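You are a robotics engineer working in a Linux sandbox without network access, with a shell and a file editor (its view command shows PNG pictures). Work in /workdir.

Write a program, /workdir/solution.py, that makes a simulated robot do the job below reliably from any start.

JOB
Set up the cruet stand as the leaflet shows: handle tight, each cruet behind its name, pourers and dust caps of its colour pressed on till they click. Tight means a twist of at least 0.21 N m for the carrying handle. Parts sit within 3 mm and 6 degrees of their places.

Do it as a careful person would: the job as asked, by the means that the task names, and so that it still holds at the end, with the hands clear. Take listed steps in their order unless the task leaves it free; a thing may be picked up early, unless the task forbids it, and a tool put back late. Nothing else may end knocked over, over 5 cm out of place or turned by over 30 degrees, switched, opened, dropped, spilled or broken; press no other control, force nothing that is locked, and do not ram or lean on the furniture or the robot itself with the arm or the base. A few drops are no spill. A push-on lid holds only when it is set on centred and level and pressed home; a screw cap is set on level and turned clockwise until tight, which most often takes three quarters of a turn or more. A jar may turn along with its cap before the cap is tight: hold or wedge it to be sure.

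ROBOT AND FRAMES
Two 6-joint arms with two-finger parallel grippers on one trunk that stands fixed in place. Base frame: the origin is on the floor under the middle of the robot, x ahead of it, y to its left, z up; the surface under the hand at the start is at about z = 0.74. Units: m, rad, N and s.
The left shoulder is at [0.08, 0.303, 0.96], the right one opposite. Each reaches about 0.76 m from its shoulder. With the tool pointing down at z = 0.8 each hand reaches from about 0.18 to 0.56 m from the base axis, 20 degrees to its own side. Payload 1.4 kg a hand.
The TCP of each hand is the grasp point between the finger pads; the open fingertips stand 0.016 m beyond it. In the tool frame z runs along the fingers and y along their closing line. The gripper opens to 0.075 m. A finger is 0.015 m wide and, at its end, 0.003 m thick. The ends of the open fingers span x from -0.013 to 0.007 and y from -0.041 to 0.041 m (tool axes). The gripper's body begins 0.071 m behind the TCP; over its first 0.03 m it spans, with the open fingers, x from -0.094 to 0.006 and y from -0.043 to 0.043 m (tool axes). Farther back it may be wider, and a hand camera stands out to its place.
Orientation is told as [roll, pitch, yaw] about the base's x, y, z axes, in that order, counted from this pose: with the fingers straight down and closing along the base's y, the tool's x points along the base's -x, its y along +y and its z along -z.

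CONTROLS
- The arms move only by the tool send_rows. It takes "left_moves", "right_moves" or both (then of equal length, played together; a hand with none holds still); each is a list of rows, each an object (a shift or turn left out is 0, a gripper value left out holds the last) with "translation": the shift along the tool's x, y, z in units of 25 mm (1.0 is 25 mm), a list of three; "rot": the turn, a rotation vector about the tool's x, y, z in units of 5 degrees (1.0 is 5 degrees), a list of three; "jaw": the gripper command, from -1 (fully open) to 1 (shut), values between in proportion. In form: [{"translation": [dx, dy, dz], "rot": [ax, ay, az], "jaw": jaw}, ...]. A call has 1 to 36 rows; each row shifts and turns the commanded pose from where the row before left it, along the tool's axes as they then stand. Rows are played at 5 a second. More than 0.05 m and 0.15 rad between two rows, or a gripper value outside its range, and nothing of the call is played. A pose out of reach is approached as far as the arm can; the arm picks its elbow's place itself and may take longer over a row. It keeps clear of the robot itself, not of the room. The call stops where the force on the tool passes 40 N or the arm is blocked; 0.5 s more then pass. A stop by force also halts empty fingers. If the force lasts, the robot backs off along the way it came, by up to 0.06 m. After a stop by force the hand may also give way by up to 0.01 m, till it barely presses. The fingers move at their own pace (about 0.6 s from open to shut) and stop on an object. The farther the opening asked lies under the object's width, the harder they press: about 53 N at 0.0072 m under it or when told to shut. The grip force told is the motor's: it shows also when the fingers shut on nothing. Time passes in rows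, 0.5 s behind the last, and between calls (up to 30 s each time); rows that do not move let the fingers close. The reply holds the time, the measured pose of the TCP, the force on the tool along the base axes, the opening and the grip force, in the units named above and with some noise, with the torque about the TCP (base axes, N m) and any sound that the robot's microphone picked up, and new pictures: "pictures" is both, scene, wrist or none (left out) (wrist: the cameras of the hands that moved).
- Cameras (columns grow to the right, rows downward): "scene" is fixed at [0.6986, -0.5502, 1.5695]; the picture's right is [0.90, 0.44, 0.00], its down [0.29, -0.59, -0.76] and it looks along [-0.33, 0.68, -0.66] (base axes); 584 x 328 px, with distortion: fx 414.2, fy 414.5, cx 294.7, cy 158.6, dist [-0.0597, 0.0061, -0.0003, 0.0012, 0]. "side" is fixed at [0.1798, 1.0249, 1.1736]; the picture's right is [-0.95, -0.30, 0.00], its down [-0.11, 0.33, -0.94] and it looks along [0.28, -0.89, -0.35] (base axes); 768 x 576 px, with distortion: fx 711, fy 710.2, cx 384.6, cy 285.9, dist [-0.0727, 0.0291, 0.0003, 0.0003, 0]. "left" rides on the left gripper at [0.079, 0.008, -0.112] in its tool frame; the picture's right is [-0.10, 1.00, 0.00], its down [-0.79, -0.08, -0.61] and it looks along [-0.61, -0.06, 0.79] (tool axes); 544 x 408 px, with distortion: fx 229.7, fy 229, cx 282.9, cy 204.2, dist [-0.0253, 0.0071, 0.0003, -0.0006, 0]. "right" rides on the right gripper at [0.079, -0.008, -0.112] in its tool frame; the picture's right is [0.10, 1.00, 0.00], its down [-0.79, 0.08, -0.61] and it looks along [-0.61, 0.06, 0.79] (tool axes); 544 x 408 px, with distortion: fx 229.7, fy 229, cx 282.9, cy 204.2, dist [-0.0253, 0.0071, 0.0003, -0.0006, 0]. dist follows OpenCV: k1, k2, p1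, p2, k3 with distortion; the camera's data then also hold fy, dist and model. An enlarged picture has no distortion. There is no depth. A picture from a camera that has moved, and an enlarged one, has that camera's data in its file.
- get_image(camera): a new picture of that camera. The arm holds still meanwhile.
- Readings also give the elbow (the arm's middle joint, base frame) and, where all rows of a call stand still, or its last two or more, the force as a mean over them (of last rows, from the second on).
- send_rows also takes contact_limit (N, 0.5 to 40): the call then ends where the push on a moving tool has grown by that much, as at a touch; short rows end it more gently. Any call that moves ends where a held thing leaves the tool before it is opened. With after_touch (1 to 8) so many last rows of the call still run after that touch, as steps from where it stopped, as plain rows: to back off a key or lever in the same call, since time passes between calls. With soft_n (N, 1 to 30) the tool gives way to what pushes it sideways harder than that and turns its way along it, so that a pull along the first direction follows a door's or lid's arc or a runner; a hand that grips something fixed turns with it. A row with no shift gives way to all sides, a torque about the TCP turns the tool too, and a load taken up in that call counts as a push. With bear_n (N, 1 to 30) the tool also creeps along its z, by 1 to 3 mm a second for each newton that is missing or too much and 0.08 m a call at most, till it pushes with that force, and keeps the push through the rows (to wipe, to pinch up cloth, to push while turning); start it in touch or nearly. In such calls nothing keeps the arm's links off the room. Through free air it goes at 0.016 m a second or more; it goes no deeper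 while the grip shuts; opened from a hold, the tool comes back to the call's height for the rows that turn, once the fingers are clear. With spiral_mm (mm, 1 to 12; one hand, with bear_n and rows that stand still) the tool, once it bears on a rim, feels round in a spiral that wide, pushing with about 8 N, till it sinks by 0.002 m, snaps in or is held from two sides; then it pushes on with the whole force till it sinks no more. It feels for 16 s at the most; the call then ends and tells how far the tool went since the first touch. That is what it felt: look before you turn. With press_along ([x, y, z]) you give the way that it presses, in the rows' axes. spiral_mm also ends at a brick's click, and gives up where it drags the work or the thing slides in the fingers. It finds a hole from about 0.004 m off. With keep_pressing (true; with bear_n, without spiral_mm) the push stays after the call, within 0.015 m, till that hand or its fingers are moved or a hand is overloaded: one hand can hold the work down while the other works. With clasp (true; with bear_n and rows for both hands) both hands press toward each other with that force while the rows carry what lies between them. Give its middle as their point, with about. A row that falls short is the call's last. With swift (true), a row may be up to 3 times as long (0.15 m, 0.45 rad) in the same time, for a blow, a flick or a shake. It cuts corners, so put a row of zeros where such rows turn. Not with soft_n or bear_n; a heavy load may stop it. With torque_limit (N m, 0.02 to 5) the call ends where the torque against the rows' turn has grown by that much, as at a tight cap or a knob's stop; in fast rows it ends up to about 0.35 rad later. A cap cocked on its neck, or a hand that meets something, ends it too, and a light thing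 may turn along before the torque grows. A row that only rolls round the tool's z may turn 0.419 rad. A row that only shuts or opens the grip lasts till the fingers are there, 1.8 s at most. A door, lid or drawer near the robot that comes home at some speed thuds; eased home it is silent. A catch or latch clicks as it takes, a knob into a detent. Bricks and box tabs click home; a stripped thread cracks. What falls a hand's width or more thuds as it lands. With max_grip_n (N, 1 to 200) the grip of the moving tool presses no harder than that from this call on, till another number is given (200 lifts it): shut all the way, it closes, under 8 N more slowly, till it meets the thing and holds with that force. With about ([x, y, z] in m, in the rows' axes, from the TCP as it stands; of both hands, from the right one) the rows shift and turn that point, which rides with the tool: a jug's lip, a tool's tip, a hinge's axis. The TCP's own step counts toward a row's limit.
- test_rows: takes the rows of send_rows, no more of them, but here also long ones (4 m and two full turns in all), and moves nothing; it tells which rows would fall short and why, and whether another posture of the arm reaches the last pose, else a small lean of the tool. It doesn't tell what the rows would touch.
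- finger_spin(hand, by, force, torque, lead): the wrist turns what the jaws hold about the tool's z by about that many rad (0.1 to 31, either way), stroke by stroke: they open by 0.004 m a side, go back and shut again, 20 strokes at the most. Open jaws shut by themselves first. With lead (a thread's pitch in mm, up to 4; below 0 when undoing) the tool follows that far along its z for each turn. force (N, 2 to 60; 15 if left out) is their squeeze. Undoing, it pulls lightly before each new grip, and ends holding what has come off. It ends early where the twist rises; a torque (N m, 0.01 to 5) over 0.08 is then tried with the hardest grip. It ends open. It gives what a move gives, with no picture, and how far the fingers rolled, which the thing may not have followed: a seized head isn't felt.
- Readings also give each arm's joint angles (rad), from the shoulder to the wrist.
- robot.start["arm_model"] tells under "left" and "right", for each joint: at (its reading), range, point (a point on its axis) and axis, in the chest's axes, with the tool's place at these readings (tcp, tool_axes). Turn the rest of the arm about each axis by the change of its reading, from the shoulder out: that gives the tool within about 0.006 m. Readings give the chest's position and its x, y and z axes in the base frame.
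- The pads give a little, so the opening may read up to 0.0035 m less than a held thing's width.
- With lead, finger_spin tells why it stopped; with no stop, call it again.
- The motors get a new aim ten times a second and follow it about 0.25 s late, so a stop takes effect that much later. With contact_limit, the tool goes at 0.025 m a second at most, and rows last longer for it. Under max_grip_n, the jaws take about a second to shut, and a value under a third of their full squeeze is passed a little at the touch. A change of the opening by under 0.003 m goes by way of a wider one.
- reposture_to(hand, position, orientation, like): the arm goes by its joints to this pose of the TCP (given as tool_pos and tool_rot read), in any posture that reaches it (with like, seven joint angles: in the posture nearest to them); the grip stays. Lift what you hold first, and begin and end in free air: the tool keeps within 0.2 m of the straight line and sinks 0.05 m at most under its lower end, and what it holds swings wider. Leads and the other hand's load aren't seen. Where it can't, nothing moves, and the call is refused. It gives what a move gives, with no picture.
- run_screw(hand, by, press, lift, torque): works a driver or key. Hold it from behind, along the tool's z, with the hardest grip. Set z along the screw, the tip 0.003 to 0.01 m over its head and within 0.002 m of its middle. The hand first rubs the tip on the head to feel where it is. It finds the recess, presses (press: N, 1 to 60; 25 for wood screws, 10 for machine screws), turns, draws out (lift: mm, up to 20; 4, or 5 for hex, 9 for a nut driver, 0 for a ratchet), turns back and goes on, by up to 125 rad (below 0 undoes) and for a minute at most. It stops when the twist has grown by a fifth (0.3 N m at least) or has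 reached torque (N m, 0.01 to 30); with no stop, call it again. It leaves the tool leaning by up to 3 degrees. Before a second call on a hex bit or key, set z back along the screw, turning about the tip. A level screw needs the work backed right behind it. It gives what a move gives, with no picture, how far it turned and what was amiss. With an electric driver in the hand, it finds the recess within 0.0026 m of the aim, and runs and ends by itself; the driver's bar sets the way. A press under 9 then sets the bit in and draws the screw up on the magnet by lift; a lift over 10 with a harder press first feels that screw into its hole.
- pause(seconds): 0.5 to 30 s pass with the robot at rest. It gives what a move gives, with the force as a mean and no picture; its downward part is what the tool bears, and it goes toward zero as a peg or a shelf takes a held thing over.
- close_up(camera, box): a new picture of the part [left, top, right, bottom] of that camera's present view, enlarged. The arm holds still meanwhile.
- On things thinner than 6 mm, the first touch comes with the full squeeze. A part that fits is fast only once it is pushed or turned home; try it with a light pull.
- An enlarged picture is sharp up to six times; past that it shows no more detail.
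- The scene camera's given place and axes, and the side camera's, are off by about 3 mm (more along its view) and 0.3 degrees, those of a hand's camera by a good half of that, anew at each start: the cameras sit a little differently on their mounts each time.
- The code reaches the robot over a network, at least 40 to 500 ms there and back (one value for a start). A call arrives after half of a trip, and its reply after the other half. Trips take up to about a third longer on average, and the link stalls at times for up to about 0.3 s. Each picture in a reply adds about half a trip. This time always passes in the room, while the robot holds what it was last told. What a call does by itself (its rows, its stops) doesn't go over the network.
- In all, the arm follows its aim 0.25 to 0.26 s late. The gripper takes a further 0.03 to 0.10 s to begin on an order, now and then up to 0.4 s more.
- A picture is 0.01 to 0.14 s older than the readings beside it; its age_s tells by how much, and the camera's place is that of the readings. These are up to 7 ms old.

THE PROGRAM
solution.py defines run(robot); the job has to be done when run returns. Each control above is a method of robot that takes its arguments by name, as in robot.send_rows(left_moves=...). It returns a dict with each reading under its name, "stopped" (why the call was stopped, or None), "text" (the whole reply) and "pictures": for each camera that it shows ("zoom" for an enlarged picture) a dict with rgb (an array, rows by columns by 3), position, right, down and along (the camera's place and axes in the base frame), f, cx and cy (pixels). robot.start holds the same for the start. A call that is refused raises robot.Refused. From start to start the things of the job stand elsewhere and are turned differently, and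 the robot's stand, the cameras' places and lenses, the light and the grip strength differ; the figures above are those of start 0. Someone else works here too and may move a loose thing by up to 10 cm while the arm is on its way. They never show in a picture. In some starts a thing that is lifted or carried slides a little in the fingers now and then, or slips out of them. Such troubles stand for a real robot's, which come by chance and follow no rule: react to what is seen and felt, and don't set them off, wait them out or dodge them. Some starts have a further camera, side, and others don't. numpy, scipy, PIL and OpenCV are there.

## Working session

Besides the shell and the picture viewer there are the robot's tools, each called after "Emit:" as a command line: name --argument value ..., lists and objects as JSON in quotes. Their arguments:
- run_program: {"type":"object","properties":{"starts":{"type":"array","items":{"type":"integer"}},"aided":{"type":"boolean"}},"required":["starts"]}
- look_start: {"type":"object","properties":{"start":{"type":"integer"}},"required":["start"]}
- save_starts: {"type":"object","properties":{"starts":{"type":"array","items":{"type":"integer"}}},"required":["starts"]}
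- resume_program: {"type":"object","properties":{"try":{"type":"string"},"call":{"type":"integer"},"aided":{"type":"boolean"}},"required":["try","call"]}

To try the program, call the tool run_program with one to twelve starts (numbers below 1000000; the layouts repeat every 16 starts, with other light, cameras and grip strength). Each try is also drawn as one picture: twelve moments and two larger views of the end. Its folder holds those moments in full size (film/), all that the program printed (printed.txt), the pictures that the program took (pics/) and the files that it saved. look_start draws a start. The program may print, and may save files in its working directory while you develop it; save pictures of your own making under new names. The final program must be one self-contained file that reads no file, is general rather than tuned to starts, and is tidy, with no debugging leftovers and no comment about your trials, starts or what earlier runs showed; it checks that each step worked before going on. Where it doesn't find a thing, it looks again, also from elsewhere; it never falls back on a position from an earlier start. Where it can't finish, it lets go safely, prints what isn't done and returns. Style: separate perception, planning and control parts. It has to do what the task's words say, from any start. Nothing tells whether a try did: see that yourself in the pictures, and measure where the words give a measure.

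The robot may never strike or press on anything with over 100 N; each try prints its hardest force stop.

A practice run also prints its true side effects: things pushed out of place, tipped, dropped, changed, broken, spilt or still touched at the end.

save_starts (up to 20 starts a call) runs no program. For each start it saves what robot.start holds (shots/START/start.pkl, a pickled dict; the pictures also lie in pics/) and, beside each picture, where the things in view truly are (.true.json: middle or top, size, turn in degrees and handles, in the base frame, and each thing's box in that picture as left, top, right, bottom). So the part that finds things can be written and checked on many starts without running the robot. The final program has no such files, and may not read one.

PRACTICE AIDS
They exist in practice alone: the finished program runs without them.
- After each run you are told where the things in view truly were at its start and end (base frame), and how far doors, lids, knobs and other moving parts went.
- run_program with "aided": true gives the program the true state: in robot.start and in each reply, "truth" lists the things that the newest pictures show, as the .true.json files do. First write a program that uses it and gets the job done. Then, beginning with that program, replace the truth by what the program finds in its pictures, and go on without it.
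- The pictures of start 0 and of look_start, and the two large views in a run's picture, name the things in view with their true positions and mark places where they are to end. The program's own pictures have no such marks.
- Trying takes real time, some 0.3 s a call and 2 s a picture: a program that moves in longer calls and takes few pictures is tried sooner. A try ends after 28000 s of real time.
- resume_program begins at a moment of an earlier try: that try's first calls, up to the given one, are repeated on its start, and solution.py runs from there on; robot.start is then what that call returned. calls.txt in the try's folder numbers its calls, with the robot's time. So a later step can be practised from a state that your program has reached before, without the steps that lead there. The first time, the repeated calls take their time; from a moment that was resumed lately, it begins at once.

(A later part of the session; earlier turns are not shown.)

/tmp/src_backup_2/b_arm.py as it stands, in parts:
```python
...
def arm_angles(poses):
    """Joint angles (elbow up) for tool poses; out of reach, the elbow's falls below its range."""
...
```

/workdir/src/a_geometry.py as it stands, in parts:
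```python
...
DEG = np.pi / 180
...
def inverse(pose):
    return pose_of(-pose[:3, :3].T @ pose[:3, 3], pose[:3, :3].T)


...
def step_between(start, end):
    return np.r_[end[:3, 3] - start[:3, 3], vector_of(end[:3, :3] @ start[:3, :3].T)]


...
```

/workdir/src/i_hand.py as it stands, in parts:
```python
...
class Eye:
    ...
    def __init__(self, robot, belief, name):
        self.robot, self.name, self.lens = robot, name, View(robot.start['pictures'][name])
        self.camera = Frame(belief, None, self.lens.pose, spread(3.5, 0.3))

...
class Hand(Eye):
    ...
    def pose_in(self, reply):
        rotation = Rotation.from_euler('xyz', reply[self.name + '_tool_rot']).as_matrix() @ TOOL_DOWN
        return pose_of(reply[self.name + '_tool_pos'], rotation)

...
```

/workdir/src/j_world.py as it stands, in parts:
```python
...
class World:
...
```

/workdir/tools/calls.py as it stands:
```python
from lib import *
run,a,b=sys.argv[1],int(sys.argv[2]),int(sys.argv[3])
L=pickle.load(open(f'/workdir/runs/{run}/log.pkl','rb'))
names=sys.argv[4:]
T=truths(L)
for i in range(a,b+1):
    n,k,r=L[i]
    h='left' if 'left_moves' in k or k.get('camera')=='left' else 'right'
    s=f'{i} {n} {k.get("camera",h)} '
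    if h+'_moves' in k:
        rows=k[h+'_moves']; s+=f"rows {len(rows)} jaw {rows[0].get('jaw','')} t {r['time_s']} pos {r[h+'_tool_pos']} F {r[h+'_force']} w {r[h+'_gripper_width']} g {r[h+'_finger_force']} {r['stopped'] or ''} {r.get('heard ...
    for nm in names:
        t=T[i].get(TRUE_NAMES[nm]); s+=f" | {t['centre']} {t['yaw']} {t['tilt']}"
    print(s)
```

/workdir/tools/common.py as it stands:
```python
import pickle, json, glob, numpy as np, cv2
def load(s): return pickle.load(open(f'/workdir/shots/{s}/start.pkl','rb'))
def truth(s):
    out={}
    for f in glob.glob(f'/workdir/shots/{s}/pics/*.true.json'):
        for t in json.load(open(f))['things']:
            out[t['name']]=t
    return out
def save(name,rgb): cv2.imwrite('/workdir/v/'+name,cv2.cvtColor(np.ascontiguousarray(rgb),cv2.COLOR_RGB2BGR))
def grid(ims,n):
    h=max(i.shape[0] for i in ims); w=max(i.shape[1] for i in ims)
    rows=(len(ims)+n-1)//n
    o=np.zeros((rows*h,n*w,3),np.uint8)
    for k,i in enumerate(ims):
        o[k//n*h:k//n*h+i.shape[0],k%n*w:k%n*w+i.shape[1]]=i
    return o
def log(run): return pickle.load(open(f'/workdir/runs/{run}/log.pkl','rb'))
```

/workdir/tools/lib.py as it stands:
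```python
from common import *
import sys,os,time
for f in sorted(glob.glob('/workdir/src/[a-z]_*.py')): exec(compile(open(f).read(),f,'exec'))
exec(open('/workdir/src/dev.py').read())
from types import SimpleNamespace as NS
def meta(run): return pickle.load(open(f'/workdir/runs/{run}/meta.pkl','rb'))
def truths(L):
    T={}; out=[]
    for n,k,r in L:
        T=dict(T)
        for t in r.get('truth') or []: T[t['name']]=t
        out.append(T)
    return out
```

```bash
cd /workdir; sed -n '/===== red pourer/,/===== green cap/p' runs/013_start5/dbg.txt | cut -c1-200 | head -75
```

```text
[304] mount ===== red pourer
[304] pick red pourer right tilt 0.15
[309] notice_moves -> ['rack', 'green cap', 'red pourer', 'red cap']
[309] SETBACK something has been moved
[309] recover False
[313] notice_moves -> ['rack', 'green cap', 'red pourer', 'red cap']
[317] choose rack ['side', 'right'] [([0.568, -0.23, 0.74], 0), ([0.568, -0.23, 0.74], 0)]
[319]    fit side rack 0.93 [-0.7 -2.9 -0. ]
[319]    fit right rack 0.99 [4.6 0.9 2.9]
[319]    fit side rack 0.93 [-0.7 -2.9 -0. ]
[319]    fit right rack 0.99 [4.6 0.9 2.9]
[319] find_again -> rack  [ 0.57 -0.23  0.74] lean 0 err [-0.1 -0.1 -0. ]
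[319] choose green cap ['right', 'side'] [([0.484, -0.155, 0.74], 0), ([0.485, -0.156, 0.74], 0), ([0.487, -0.145, 0.747], 90), ([0.48, -0.162, 0.747], 90), ([0.48, -0.166, 0.747], 90), ([0.487, -0.14
[321]    fit right green cap 0.97 [-1.7 -0.7  0.3]
[321]    fit side green cap 1.00 [-0.6 -0.4  0.1]
[321]    fit right green cap 0.97 [-2.7 -0.2  0.3]
[321]    fit side green cap 1.00 [-0.6 -0.5  0.1]
[321]    fit right green cap 0.47 [2.7 3.8 0.3]
[321]    fit side green cap 0.81 [-1.3 -0.1  0.9]
[321]    fit right green cap 0.44 [-3.3 -7.   0.3]
[321]    fit side green cap 0.78 [-1.4 -0.9  3.8]
[321]    fit right green cap 0.44 [-4.9 -3.3  0.1]
[321]    fit side green cap 0.77 [ 0.2 -0.5  3.3]
[321]    fit right green cap 0.40 [2.1 8.2 0.6]
[321]    fit side green cap 0.78 [-0.6 -0.2  0.6]
[321] find_again -> green cap  [ 0.48 -0.16  0.74] lean 0 err [-0.2 -0.2 -0. ]
[321] choose red pourer ['side', 'left'] [([0.556, -0.174, 0.768], 0)]
[323]    fit side red pourer 0.88 [2.  0.7 0.1]
[323]    fit left red pourer 0.91 [-4.8 -0.3 -3.3]
[323] find_again -> red pourer  [ 0.56 -0.17  0.77] lean 0 err [-1.3 -1.2  0.2]
[323] choose red cap ['side', 'right'] [([0.545, -0.082, 0.74], 0), ([0.555, -0.071, 0.747], 90), ([0.535, -0.093, 0.747], 90)]
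[325]    fit side red cap 1.00 [0.4 2.7 0. ]
[325]    fit right red cap 1.00 [0.1 0.4 0.5]
[325]    fit side red cap 0.76 [-1.5  7.9  1.6]
[325]    fit right red cap 0.47 [ 2.4  1.6 -0. ]
[325]    fit side red cap 0.83 [6.7 6.6 2.5]
[325]    fit right red cap 0.47 [-2.7 -6.1  2.8]
[325] find_again -> red cap  [ 0.55 -0.08  0.74] lean 0 err [-1.5 -1.3 -0. ]
[325] pick red pourer right tilt 0.15
[328] notice_moves -> []
[330]    fit right red pourer 0.09 [0. 0. 0.]
[330] SETBACK the red pourer is not where it was
[330] recover False
[337] notice_moves -> ['red pourer']
[341] choose red pourer ['right', 'side'] [([0.558, -0.173, 0.768], 0)]
[343]    fit right red pourer 0.73 [-1.4 -1.   0.1]
[343]    fit side red pourer 0.87 [1.1 0.1 0.1]
[343] find_again -> red pourer  [ 0.56 -0.17  0.77] lean 0 err [-1.5 -1.6  0.2]
[343] pick red pourer right tilt 0.15
[347] notice_moves -> ['rack', 'red pourer']
[347] SETBACK something has been moved
[347] recover True
[351] notice_moves -> ['rack', 'red pourer']
[355] choose rack ['side', 'right'] [([0.568, -0.232, 0.74], 0), ([0.568, -0.232, 0.74], 0)]
[357]    fit side rack 0.93 [-0.3 -0.3 -0. ]
[357]    fit right rack 1.00 [-0.4 -0.4 -0.1]
[357]    fit side rack 0.93 [-0.3 -0.3 -0. ]
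[357]    fit right rack 1.00 [-0.4 -0.4 -0.1]
[357] find_again -> rack  [ 0.57 -0.23  0.74] lean 0 err [-0.4 -0.3  0. ]
[357] choose red pourer ['right', 'side'] [([0.557, -0.173, 0.768], 0)]
[359]    fit right red pourer 0.82 [ 1.5 -0.   0.4]
[359]    fit side red pourer 0.88 [-1.  -0.3 -0.1]
[359] find_again -> red pourer  [ 0.56 -0.17  0.77] lean 0 err [-1.2 -1.   0.2]
[359] pick red pourer right tilt 0.15
[362] notice_moves -> []
[364]    fit right red pourer 0.19 [0. 0. 0.]
[364] SETBACK the red pourer is not where it was
[364] recover False
[371] notice_moves -> ['green cap', 'red pourer']
[375] choose green cap ['right', 'side'] [([0.483, -0.156, 0.74], 0), ([0.483, -0.156, 0.74], 0), ([0.487, -0.146, 0.747], 90), ([0.487, -0.146, 0.747], 90), ([0.479, -0.166, 0.747], 90), ([0.479, -0.
[377]    fit right green cap 0.91 [ 1.2 -0.8  0.1]
[377]    fit side green cap 1.00 [-3.4  0.4  0.1]
[377]    fit right green cap 0.91 [ 1.2 -0.8  0.1]
[377]    fit side green cap 1.00 [-3.4  0.4  0.1]
[377]    fit right green cap 0.52 [ 2.4 -0.   0.9]
```

```bash
cd /workdir/tools; cat > show.py <<'E'
from lib import *
run=sys.argv[1]; L=pickle.load(open(f'/workdir/runs/{run}/log.pkl','rb')); M=meta(run); ims=[]
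for i in map(int,sys.argv[2:]):
    p=L[i][2]['pictures']; k=list(p)[0]; f=f'/workdir/runs/{run}/fit/{i:04d}.jpg'
    im=cv2.imread(f) if os.path.exists(f) else np.ascontiguousarray(p[k]['rgb'][:,:,2::-1])
    im=cv2.resize(im,(544,int(im.shape[0]*544/im.shape[1])))[:420]; im=np.pad(im,((0,420-im.shape[0]),(0,0),(0,0)))
    cv2.putText(im,f"{i} {L[i][1].get('camera')}",(5,20),0,.7,(0,255,255),2); ims.append(im)
while len(ims)%3: ims.append(ims[0]*0)
cv2.imwrite('/workdir/v/a.jpg',np.vstack([np.hstack(ims[i:i+3]) for i in range(0,len(ims),3)]))
E
python show.py 013_start5 309 328 330 347 364 386; python calls.py 013_start5 396 403 'red pourer' | cut -c1-200;  grep "^\[\(39[0-9]\|40[0-2]\)\]" ../runs/013_start5/dbg.txt | cut -c1-200 | tail -8; grep "fit right" ../runs/013_start5/dbg.txt | head -8 | cut -c1-150
```

```text
396 get_image left  | [0.559, -0.172, 0.783] -81.0 0
397 get_image right  | [0.559, -0.172, 0.783] -81.0 0
398 close_up side  | [0.559, -0.172, 0.783] -81.0 0
399 close_up right  | [0.559, -0.172, 0.783] -81.0 0
400 close_up right  | [0.559, -0.172, 0.783] -81.0 0
401 close_up side  | [0.559, -0.172, 0.783] -81.0 0
402 send_rows right rows 1 jaw -0.2160000000000002 t 614.5 pos [0.62, -0.1661, 0.8712] F [7.5, 2.1, -0.5] w 0.0452 g 0.1 stopped in row 1 (right hand): the force on the tool passed its limit at 40 N (
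403 get_image scene  | [0.559, -0.172, 0.783] -81.0 0
[399] find_again -> green cap  [ 0.48 -0.16  0.74] lean 0 err [-0.2  0.1 -0. ]
[399] choose red pourer ['right', 'side'] [([0.559, -0.17, 0.768], 0)]
[401]    fit right red pourer 0.65 [ 1.8 -2.5  0.6]
[401]    fit side red pourer 0.89 [-1.3  0.6 -0.4]
[401] find_again -> red pourer  [ 0.56 -0.17  0.77] lean 0 err [-0.3 -0.1  0.1]
[401] pick red pourer right tilt 0.15
[402] SETBACK stopped in row 1 (right hand): the force on the tool passed its limit at 40 N (the readings are from after the stop); the commanded pose is now the measured one
[402] recover True
[2]    fit right fingers 0.96 [ 1.4 -2.5 -0.3]
[11]    fit right base 0.97 [20.6  9.4 14.7]
[21]    fit right base 0.98 [-0.9  3.9 -0.8]
[24]    fit right base 0.98 [-1.5 -0.9 -0.6]
[47]    fit right guard 0.69 [ 1.2 -0.3  1.2] base 0.97 [ 1.6 -0.7  0.9]
[51]    fit right guard 0.70 [-0.4  0.3 -0.5] base 0.95 [-0.   0.3 -0.3]
[61]    fit right guard 0.76 [-0.2  0.1  0.1] base 0.95 [-0.2  0.   0. ]
[66]    fit right guard 0.81 [-0.3  0.  -0.2] base 0.95 [-0.2  0.  -0.1]
```

View /workdir/v/a.jpg

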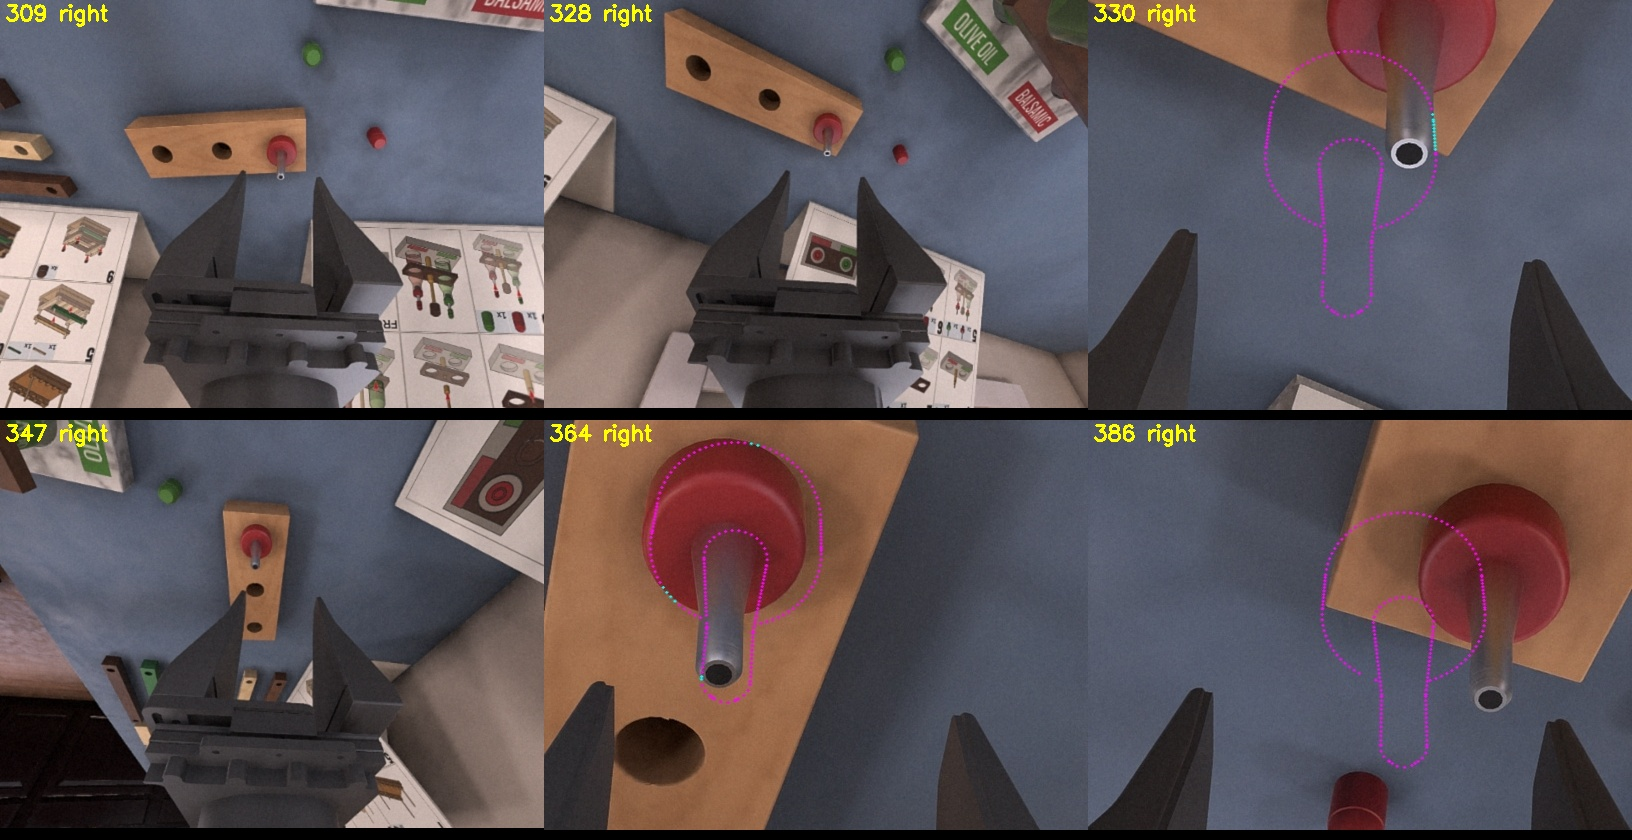

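```bash
cd /workdir; grep "fit right\|=====\| pick [a-z]" runs/013_start5/dbg.txt | awk -F'[][]' '$2>180 && $2<312' | cut -c1-150; cd tools; python calls.py 013_start5 300 309 | cut -c1-170; python - <<'E'
from lib import *
run='013_start5'
L=pickle.load(open(f'/workdir/runs/{run}/log.pkl','rb')); M=meta(run)
W=World(NS(start=L[0][2])); h=W.hands[1]; last=L[0][2]
for i,(n,k,r) in enumerate(L):
    if 'right_tool_pos' in r: last=r
    if i in M and k.get('camera')=='right' and (i<70 or i>180) and i<440:
        rd=h.pose_in(last); T=M[i]['tools']['right'][0]
        q=arm_angles(inverse(h.root_as_read)@rd)
        print(i,'q',(q/DEG).round(0),'est-read',(step_between(rd,T)[:3]*1000).round(1),((arm_angles(inverse(h.root_as_read)@T)-q)/DEG).round(2))
E
```

```text
[186]    fit right green cruet 0.85 [4.5 3.2 3.5]
[189]    fit right green cruet 0.91 [ 0.5 -0.4  0.3]
[193]    fit right green cruet 0.93 [-0.   0.2  0.8]
[198]    fit right green cruet 0.89 [-0.  -0.  -0.1] base -1.00 [-0.6 -0.1 -0.8] guard 0.83 [-0.4 -0.  -0.8]
[202]    fit right green cruet 0.86 [-0.1 -0.1 -0. ] base -1.00 [0.  0.2 0.1] guard 0.84 [0.  0.2 0.2]
[213]    fit right green cruet 0.90 [-0.  -0.2  0. ] base 0.96 [-1.7 -1.2  0.2] guard 0.71 [-1.7 -0.9  0.1]
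[218]    fit right green cruet 0.64 [-0.1 -0.4  0.2] base 0.92 [ 0.8 -0.3  0.5] guard 0.74 [ 0.7 -0.3  0.5]
[219] mount ===== red cruet
[219] pick red cruet left tilt 0.60
[241]    fit right red cruet 0.95 [-0.2  0.3  0.2] base 1.00 [-0.3  0.  -0.2] guard 0.87 [-0.2  0.1 -0.2]
[245]    fit right red cruet 0.92 [-0.1 -0.  -0.4] base 1.00 [-0.1  0.1 -0.2] guard 0.80 [-0.1  0.2 -0.1]
[255]    fit right red cruet 0.95 [-0.2  0.6 -0.2] base 0.91 [-0.2  0.3 -0.3] guard 0.68 [-0.2  0.3 -0.2]
[260]    fit right red cruet 0.99 [ 0.2  0.5 -0.2] base 0.89 [ 0.1  0.2 -0.1] guard 0.65 [ 0.1  0.2 -0.1]
[265]    fit right red cruet 0.92 [-0.1 -0.1 -0.5] base 0.93 [0.  0.  0.1] guard 0.67 [-0.   0.1  0.1]
[265] mount ===== green pourer
[265] pick green pourer right tilt 0.45
[271]    fit right green pourer 0.88 [-0.1 -3.6  2.4]
[276]    fit right green pourer 0.86 [0.7 0.7 0.7]
[283]    fit right green pourer 0.88 [-0.6  0.  -0.3]
[287]    fit right green pourer 0.85 [ 0.   0.1 -0.1] green cruet 0.97 [-2.6 -0.1 -1.4] base 1.00 [-2.7 -0.2 -1.2] guard 0.96 [-2.3 -0.2 -1.3]
[290]    fit right green pourer 0.83 [ 0.   0.2 -0.1] green cruet 0.97 [ 0.8 -0.4  0.1] base 1.00 [ 1.2 -0.5  0.1] guard 0.96 [ 1.  -0.5  0. ]
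[303]    fit right green pourer 0.90 [-0.1 -1.   1.5] green cruet 1.00 [ 0.1 -0.4  0.5] base 1.00 [ 0.2 -0.5  0.4] guard 0.97 [ 0.1 -0.4  0.4]
[304] mount ===== red pourer
[304] pick red pourer right tilt 0.15
300 send_rows right rows 3 jaw  t 483.1 pos [0.3964, -0.123, 0.9072] F [0.9, 0.0, -0.5] w 0.0262 g 59.9  
301 send_rows right rows 1 jaw -0.05600000000000005 t 484.1 pos [0.3965, -0.1233, 0.9072] F [0.6, 0.9, 0.6] w 0.0391 g 0.0  
302 send_rows right rows 6 jaw  t 485.8 pos [0.3982, -0.1357, 0.9518] F [-0.1, 1.1, -2.5] w 0.0391 g 0.1  
303 close_up right 
304 close_up left 
305 send_rows left rows 16 jaw  t 490.8 pos [0.2606, 0.2992, 0.9975] F [-2.0, -0.5, -1.2] w 0.0371 g 0.0  
306 send_rows right rows 1 jaw -0.2160000000000002 t 491.6 pos [0.3985, -0.1353, 0.9523] F [0.4, -0.1, -1.2] w 0.0452 g 0.0  
307 send_rows right rows 3 jaw  t 492.8 pos [0.3999, -0.136, 1.0095] F [-4.2, -0.6, -3.7] w 0.0452 g 0.1  
308 send_rows right rows 15 jaw  t 496.6 pos [0.5587, -0.1649, 0.8851] F [-8.5, -1.9, -1.6] w 0.0452 g 0.1  
309 get_image right 
2 q [ 14.  18.  85.  76.   0. -14.] est-read [0.1 0.  0.1] [-0.   -0.   -0.02 -0.    0.    0.  ]
8 q [ 17. -10. 103.  73.   0.   0.] est-read [-0.2 -0.4  0.2] [-0.08 -0.12  0.07 -0.01 -0.   -0.05]
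11 q [ 17. -10. 103.  73.   0.   0.] est-read [-4.  -5.6 -4.4] [-0.62  1.67 -0.5   2.1  -0.06  1.9 ]
21 q [ 49.  19.  86.  67. -22. -80.] est-read [  1.7 -13.9  -4.7] [-1.46  1.61 -1.36  2.93 -0.13  2.83]
24 q [19. 24. 79. 72. 23. 85.] est-read [-2.6 -4.4 -3.8] [-0.37  2.51 -2.96  4.16 -0.23  1.81]
47 q [-15. -24. 124.  61.  44.  67.] est-read [-1.4  3.1 -5.9] [ 0.94  2.1  -0.53  1.11 -0.33  0.1 ]
51 q [-15. -25. 124.  61.  44.  67.] est-read [-1.4  3.1 -5.3] [ 0.95  2.19 -0.73  1.33 -0.34  0.25]
61 q [-15. -24. 124.  61.  44.  67.] est-read [-1.2  3.1 -5.5] [ 0.96  2.15 -0.63  1.16 -0.34  0.14]
66 q [-15. -24. 124.  61.  44.  67.] est-read [-1.3  3.1 -5.7] [ 0.92  2.11 -0.57  1.14 -0.3   0.18]
186 q [ 53.  55.  61.   3. -19. -13.] est-read [  8.4 -12.9 -18.8] [-1.25  2.48 -3.27  4.76  0.57  2.29]
189 q [ 52.  62.  53.   3. -18. -13.] est-read [  6.1 -10.8 -19.3] [-0.96  2.9  -4.23  5.32  0.55  2.22]
193 q [ 51.  64.  46.   8. -18. -13.] est-read [  6.4 -10.4 -18.8] [-0.94  3.6  -5.7   6.09  0.54  2.26]
198 q [ 10.  -5. 129.  12.  50.  40.] est-read [  1.4  -3.6 -10.8] [-0.51  2.76 -1.99  3.52  0.02  1.95]
202 q [ 11.  -4. 130.   9.  50.  39.] est-read [  0.5  -4.8 -10.5] [-0.67  2.24 -1.46  3.21  0.05  2.03]
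213 q [ 10.   6. 140. -11.  50.  39.] est-read [ 0.8 -3.4 -9.6] [-0.51  2.33 -2.26  4.07  0.21  2.12]
218 q [  6.  -2. 137.   3.  53.  44.] est-read [ 0.  -2.5 -9.8] [-0.34  2.52 -1.85  3.4   0.07  1.87]
241 q [  1. -30. 131.  47.  38.  48.] est-read [-2.2 -1.7 -8.1] [-0.24  2.38 -0.59  1.88 -0.03  1.59]
245 q [  1. -30. 132.  47.  38.  48.] est-read [-2.3 -1.7 -7.9] [-0.25  2.39 -0.64  1.94 -0.02  1.6 ]
255 q [  1. -30. 132.  47.  38.  48.] est-read [-2.4 -1.9 -7.6] [-0.27  2.28 -0.64  1.97 -0.09  1.55]
260 q [  1. -30. 132.  47.  38.  48.] est-read [-2.5 -1.9 -7.5] [-0.24  2.27 -0.69  2.04 -0.12  1.5 ]
265 q [  1. -30. 132.  47.  38.  48.] est-read [-2.5 -1.9 -7.4] [-0.22  2.3  -0.71  2.05 -0.12  1.6 ]
271 q [  9.  39.  87.  24.  -4. -10.] est-read [-4.5 -4.4 -7.3] [-0.3   2.59 -3.95  5.36  0.06  1.62]
276 q [ 9. 43. 88. 20. -4. -9.] est-read [-5.  -4.1 -7.8] [-0.25  2.58 -3.99  5.46  0.05  1.71]
283 q [ 9. 43. 85. 23. -4. -9.] est-read [-4.5 -6.4 -7.5] [-0.54  2.66 -4.15  5.52  0.13  1.72]
287 q [25. 16. 95. 55. 21. 62.] est-read [-0.6 -8.5 -4.1] [-0.98  2.47 -2.81  4.41 -0.08  2.29]
290 q [24. 15. 99. 51. 23. 63.] est-read [-1.9 -7.2 -4.6] [-0.76  2.39 -2.6   4.34 -0.05  2.29]
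303 q [21. 14. 95. 57. 24. 66.] est-read [-2.1 -6.2 -4.5] [-0.6   2.5  -2.69  4.27 -0.19  2.13]
319 q [ 14.  62.  32.  73.  -2. -16.] est-read [-9.8 -6.2 -9. ] [ -0.29  10.05 -17.85  13.1    0.09   1.77]
325 q [ 14.  62.  32.  73.  -2. -16.] est-read [-10.1  -6.3  -8.9] [ -0.27  10.02 -17.85  13.05   0.03   1.77]
330 q [15. 63. 41. 64.  2. 13.] est-read [-6.1 -8.3 -5.3] [-0.53  5.4  -9.28  8.13 -0.17  1.69]
357 q [ 13.  62.  31.  77.  -9. -95.] est-read [-6.6 -5.1 -8.8] [ -0.37   9.27 -16.84  11.81  -0.04   1.65]
364 q [ 13.  62.  43.  72.  -8. -84.] est-read [-5.3 -5.2 -1.7] [-0.39  4.17 -7.78  6.77 -0.07  1.53]
386 q [16. 62. 42. 74.  9. 93.] est-read [-5.  -3.9 -3.4] [-0.19  4.67 -8.37  7.38 -0.25  1.53]
399 q [15. 64. 25. 75.  9. 94.] est-read [ -5.4  -4.1 -22.9] [ -0.2    7.86 -11.21   8.47  -0.23   1.71]
431 q [ 14.  62.  41.  67.  -4. -35.] est-read [-7.5 -4.8 -5.2] [-0.14  4.08 -6.76  6.33 -0.2   1.64]
```

```bash
cd /workdir; head -14 runs/013_start5/dbg.txt | grep leaflet | cut -c1-150; cd tools; python calls.py 013_start5 326 333 | cut -c1-170;  python calls.py 013_start5 385 391 | cut -c1-170; python - <<'E'
from lib import *
run='013_start5'
L=pickle.load(open(f'/workdir/runs/{run}/log.pkl','rb')); M=meta(run)
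S={(tuple(t['centre']),t['yaw'],t['tilt']) for n,k,r in L for t in r.get('truth') or [] if t['name']=='leaflet'}; print(S)
for i in (308,327,329,331,332,333,385,387,388,389,402):
    r=L[i][2]
    if 'right_joint angles' in r: print(i,r['right_joint angles'],r['right_moment'],r['right_force'],r['right_elbow'])
print(M[330]['poses']['leaflet'][:3],M[330]['poses']['other leaflet'][:3])
E
python show.py 013_start5 334 335 403 404 405 406
```

```text
[11] find -> leaflet  [0.66 0.1  0.74] lean 0
[11] find -> other leaflet LOST [0. 0. 0.] lean 0
[25] find -> leaflet  [0.66 0.09 0.74] lean 0 err [-2.1  2.4  0. ]
[25] find -> other leaflet  [ 0.68 -0.59  0.74] lean 0 err [ -76.7 -696.7   -2.5]
326 send_rows right rows 1 jaw -0.2160000000000002 t 508.9 pos [0.5557, -0.1665, 0.881] F [-6.7, -1.4, -1.6] w 0.0452 g 0.0  
327 send_rows right rows 6 jaw  t 510.6 pos [0.5579, -0.1717, 0.8832] F [0.7, 0.5, -0.1] w 0.0452 g 0.0  
328 get_image right 
329 send_rows right rows 2 jaw  t 512.4 pos [0.5564, -0.1698, 0.83] F [10.0, 2.2, -0.7] w 0.0452 g 0.0  
330 close_up right 
331 send_rows right rows 2 jaw  t 513.6 pos [0.5621, -0.1688, 0.8403] F [4.0, 0.0, 0.8] w 0.0452 g 0.0  
332 send_rows right rows 1 jaw -0.05600000000000005 t 514.6 pos [0.5596, -0.1694, 0.8399] F [-5.5, -0.8, -0.3] w 0.0391 g 0.0  
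333 send_rows right rows 6 jaw  t 516.3 pos [0.5566, -0.171, 0.89] F [-4.4, -1.4, -0.6] w 0.0391 g 0.0  
385 send_rows right rows 1 jaw  t 592.1 pos [0.5641, -0.1766, 0.8386] F [10.5, 3.1, 0.5] w 0.0452 g 0.1  
386 close_up right 
387 send_rows right rows 2 jaw  t 593.3 pos [0.5595, -0.1789, 0.8397] F [-2.3, -0.9, 0.0] w 0.0452 g 0.0  
388 send_rows right rows 1 jaw -0.05600000000000005 t 594.1 pos [0.5614, -0.1797, 0.8446] F [1.6, 0.7, -0.3] w 0.0391 g 0.1  
389 send_rows right rows 6 jaw  t 595.9 pos [0.6152, -0.1669, 0.9076] F [-9.7, -2.4, -3.0] w 0.0391 g 0.1  
390 get_image scene 
391 get_image side 
{((0.788, -0.57, 0.873), -90.0, 0), ((0.761, 0.097, 0.873), -86.0, 0)}
308 [0.251, 1.077, 0.0, 0.56, 1.265, 1.602, 0.274] [0.05, -0.06, 0.03] [-8.5, -1.9, -1.6] [0.3041, -0.2369, 1.0848]
327 [0.258, 1.119, 0.0, 0.485, 1.321, 1.529, -0.23] [-0.06, -0.02, -0.06] [0.7, 0.5, -0.1] [0.3089, -0.2339, 1.075]
329 [0.264, 1.105, 0.0, 0.724, 1.117, 1.529, -0.236] [0.0, 0.04, -0.04] [10.0, 2.2, -0.7] [0.3069, -0.2339, 1.0789]
331 [0.262, 1.075, 0.0, 0.744, 1.089, 1.529, -0.237] [-0.06, 0.0, 0.0] [4.0, 0.0, 0.8] [0.3039, -0.2351, 1.0859]
332 [0.262, 1.072, 0.0, 0.747, 1.096, 1.529, -0.237] [0.02, -0.04, 0.02] [-5.5, -0.8, -0.3] [0.3031, -0.2351, 1.0862]
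333 [0.26, 1.042, 0.0, 0.609, 1.25, 1.529, -0.241] [0.01, -0.05, 0.0] [-4.4, -1.4, -0.6] [0.2991, -0.2359, 1.093]
385 [0.276, 1.084, 0.0, 0.73, 1.286, 1.417, -1.63] [-0.04, 0.03, 0.04] [10.5, 3.1, 0.5] [0.3039, -0.2309, 1.0838]
387 [0.274, 1.066, 0.0, 0.757, 1.286, 1.419, -1.63] [0.0, -0.02, 0.04] [-2.3, -0.9, 0.0] [0.302, -0.2322, 1.0881]
388 [0.271, 1.063, 0.0, 0.744, 1.295, 1.419, -1.632] [-0.02, -0.02, -0.01] [1.6, 0.7, -0.3] [0.3021, -0.2329, 1.0879]
389 [0.267, 1.117, 0.0, 0.426, 1.319, 1.419, -1.634] [0.26, -0.95, -0.06] [-9.7, -2.4, -3.0] [0.308, -0.232, 1.0762]
402 [0.267, 1.164, 0.0, 0.473, 1.248, 1.421, -1.634] [0.04, -0.04, 0.03] [7.5, 2.1, -0.5] [0.3128, -0.2311, 1.0639]
[[ 0.06  1.    0.    0.66]
 [-1.    0.06  0.    0.09]
 [ 0.    0.    1.    0.74]] [[-0.03  1.    0.    0.68]
 [-1.   -0.03  0.   -0.59]
 [ 0.    0.    1.    0.74]]
```

View /workdir/v/a.jpg

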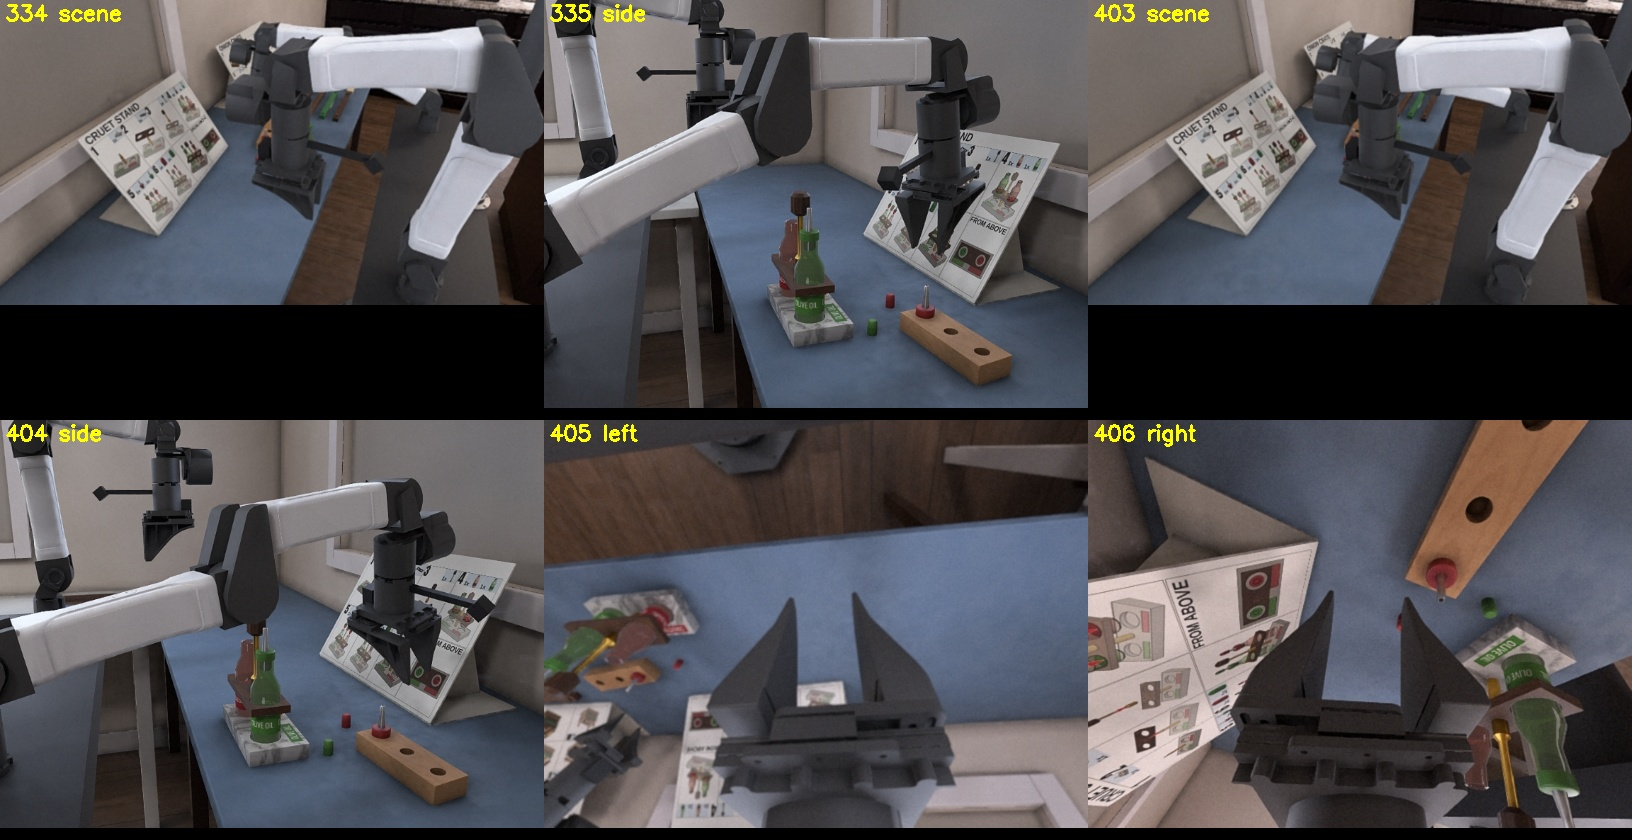

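```bash
cd /workdir && ls && wc -l src/*.py && cat build.sh && ls runs | tail -30
```

```text
__pycache__
build.sh
old
pics
runs
shots
solution.py
src
start0
tools
v
   100 src/a_geometry.py
    60 src/b_arm.py
   181 src/c_shapes.py
   159 src/d_parts.py
    93 src/dev.py
   162 src/e_view.py
    62 src/exp5.py
     6 src/exp6.py
    21 src/exp7.py
   219 src/f_belief.py
     4 src/full.py
   114 src/g_search.py
   317 src/h_plan.py
   186 src/i_hand.py
   263 src/j_world.py
   107 src/k_job.py
   276 src/l_job.py
    14 src/m_run.py
  2344 total
#!/bin/bash
# build.sh EXP : development build ; build.sh final : the clean program
cd /workdir
if [ "$1" = final ]; then cat src/0_head.py src/[a-z]_*.py > solution.py; else cat src/[a-z]_*.py src/dev.py src/$1.py > solution.py; fi
python -m py_compile solution.py
009_start6
010_start16
010_start17
010_start19
010_start20
010_start21
010_start27
010_start30
010_start31
011_start1
011_start12
011_start2
011_start4
011_start7
011_start9
012_start1
012_start2
012_start4
013_start0
013_start10
013_start11
013_start13
013_start14
013_start15
013_start18
013_start3
013_start5
013_start6
013_start8
013_start9
```

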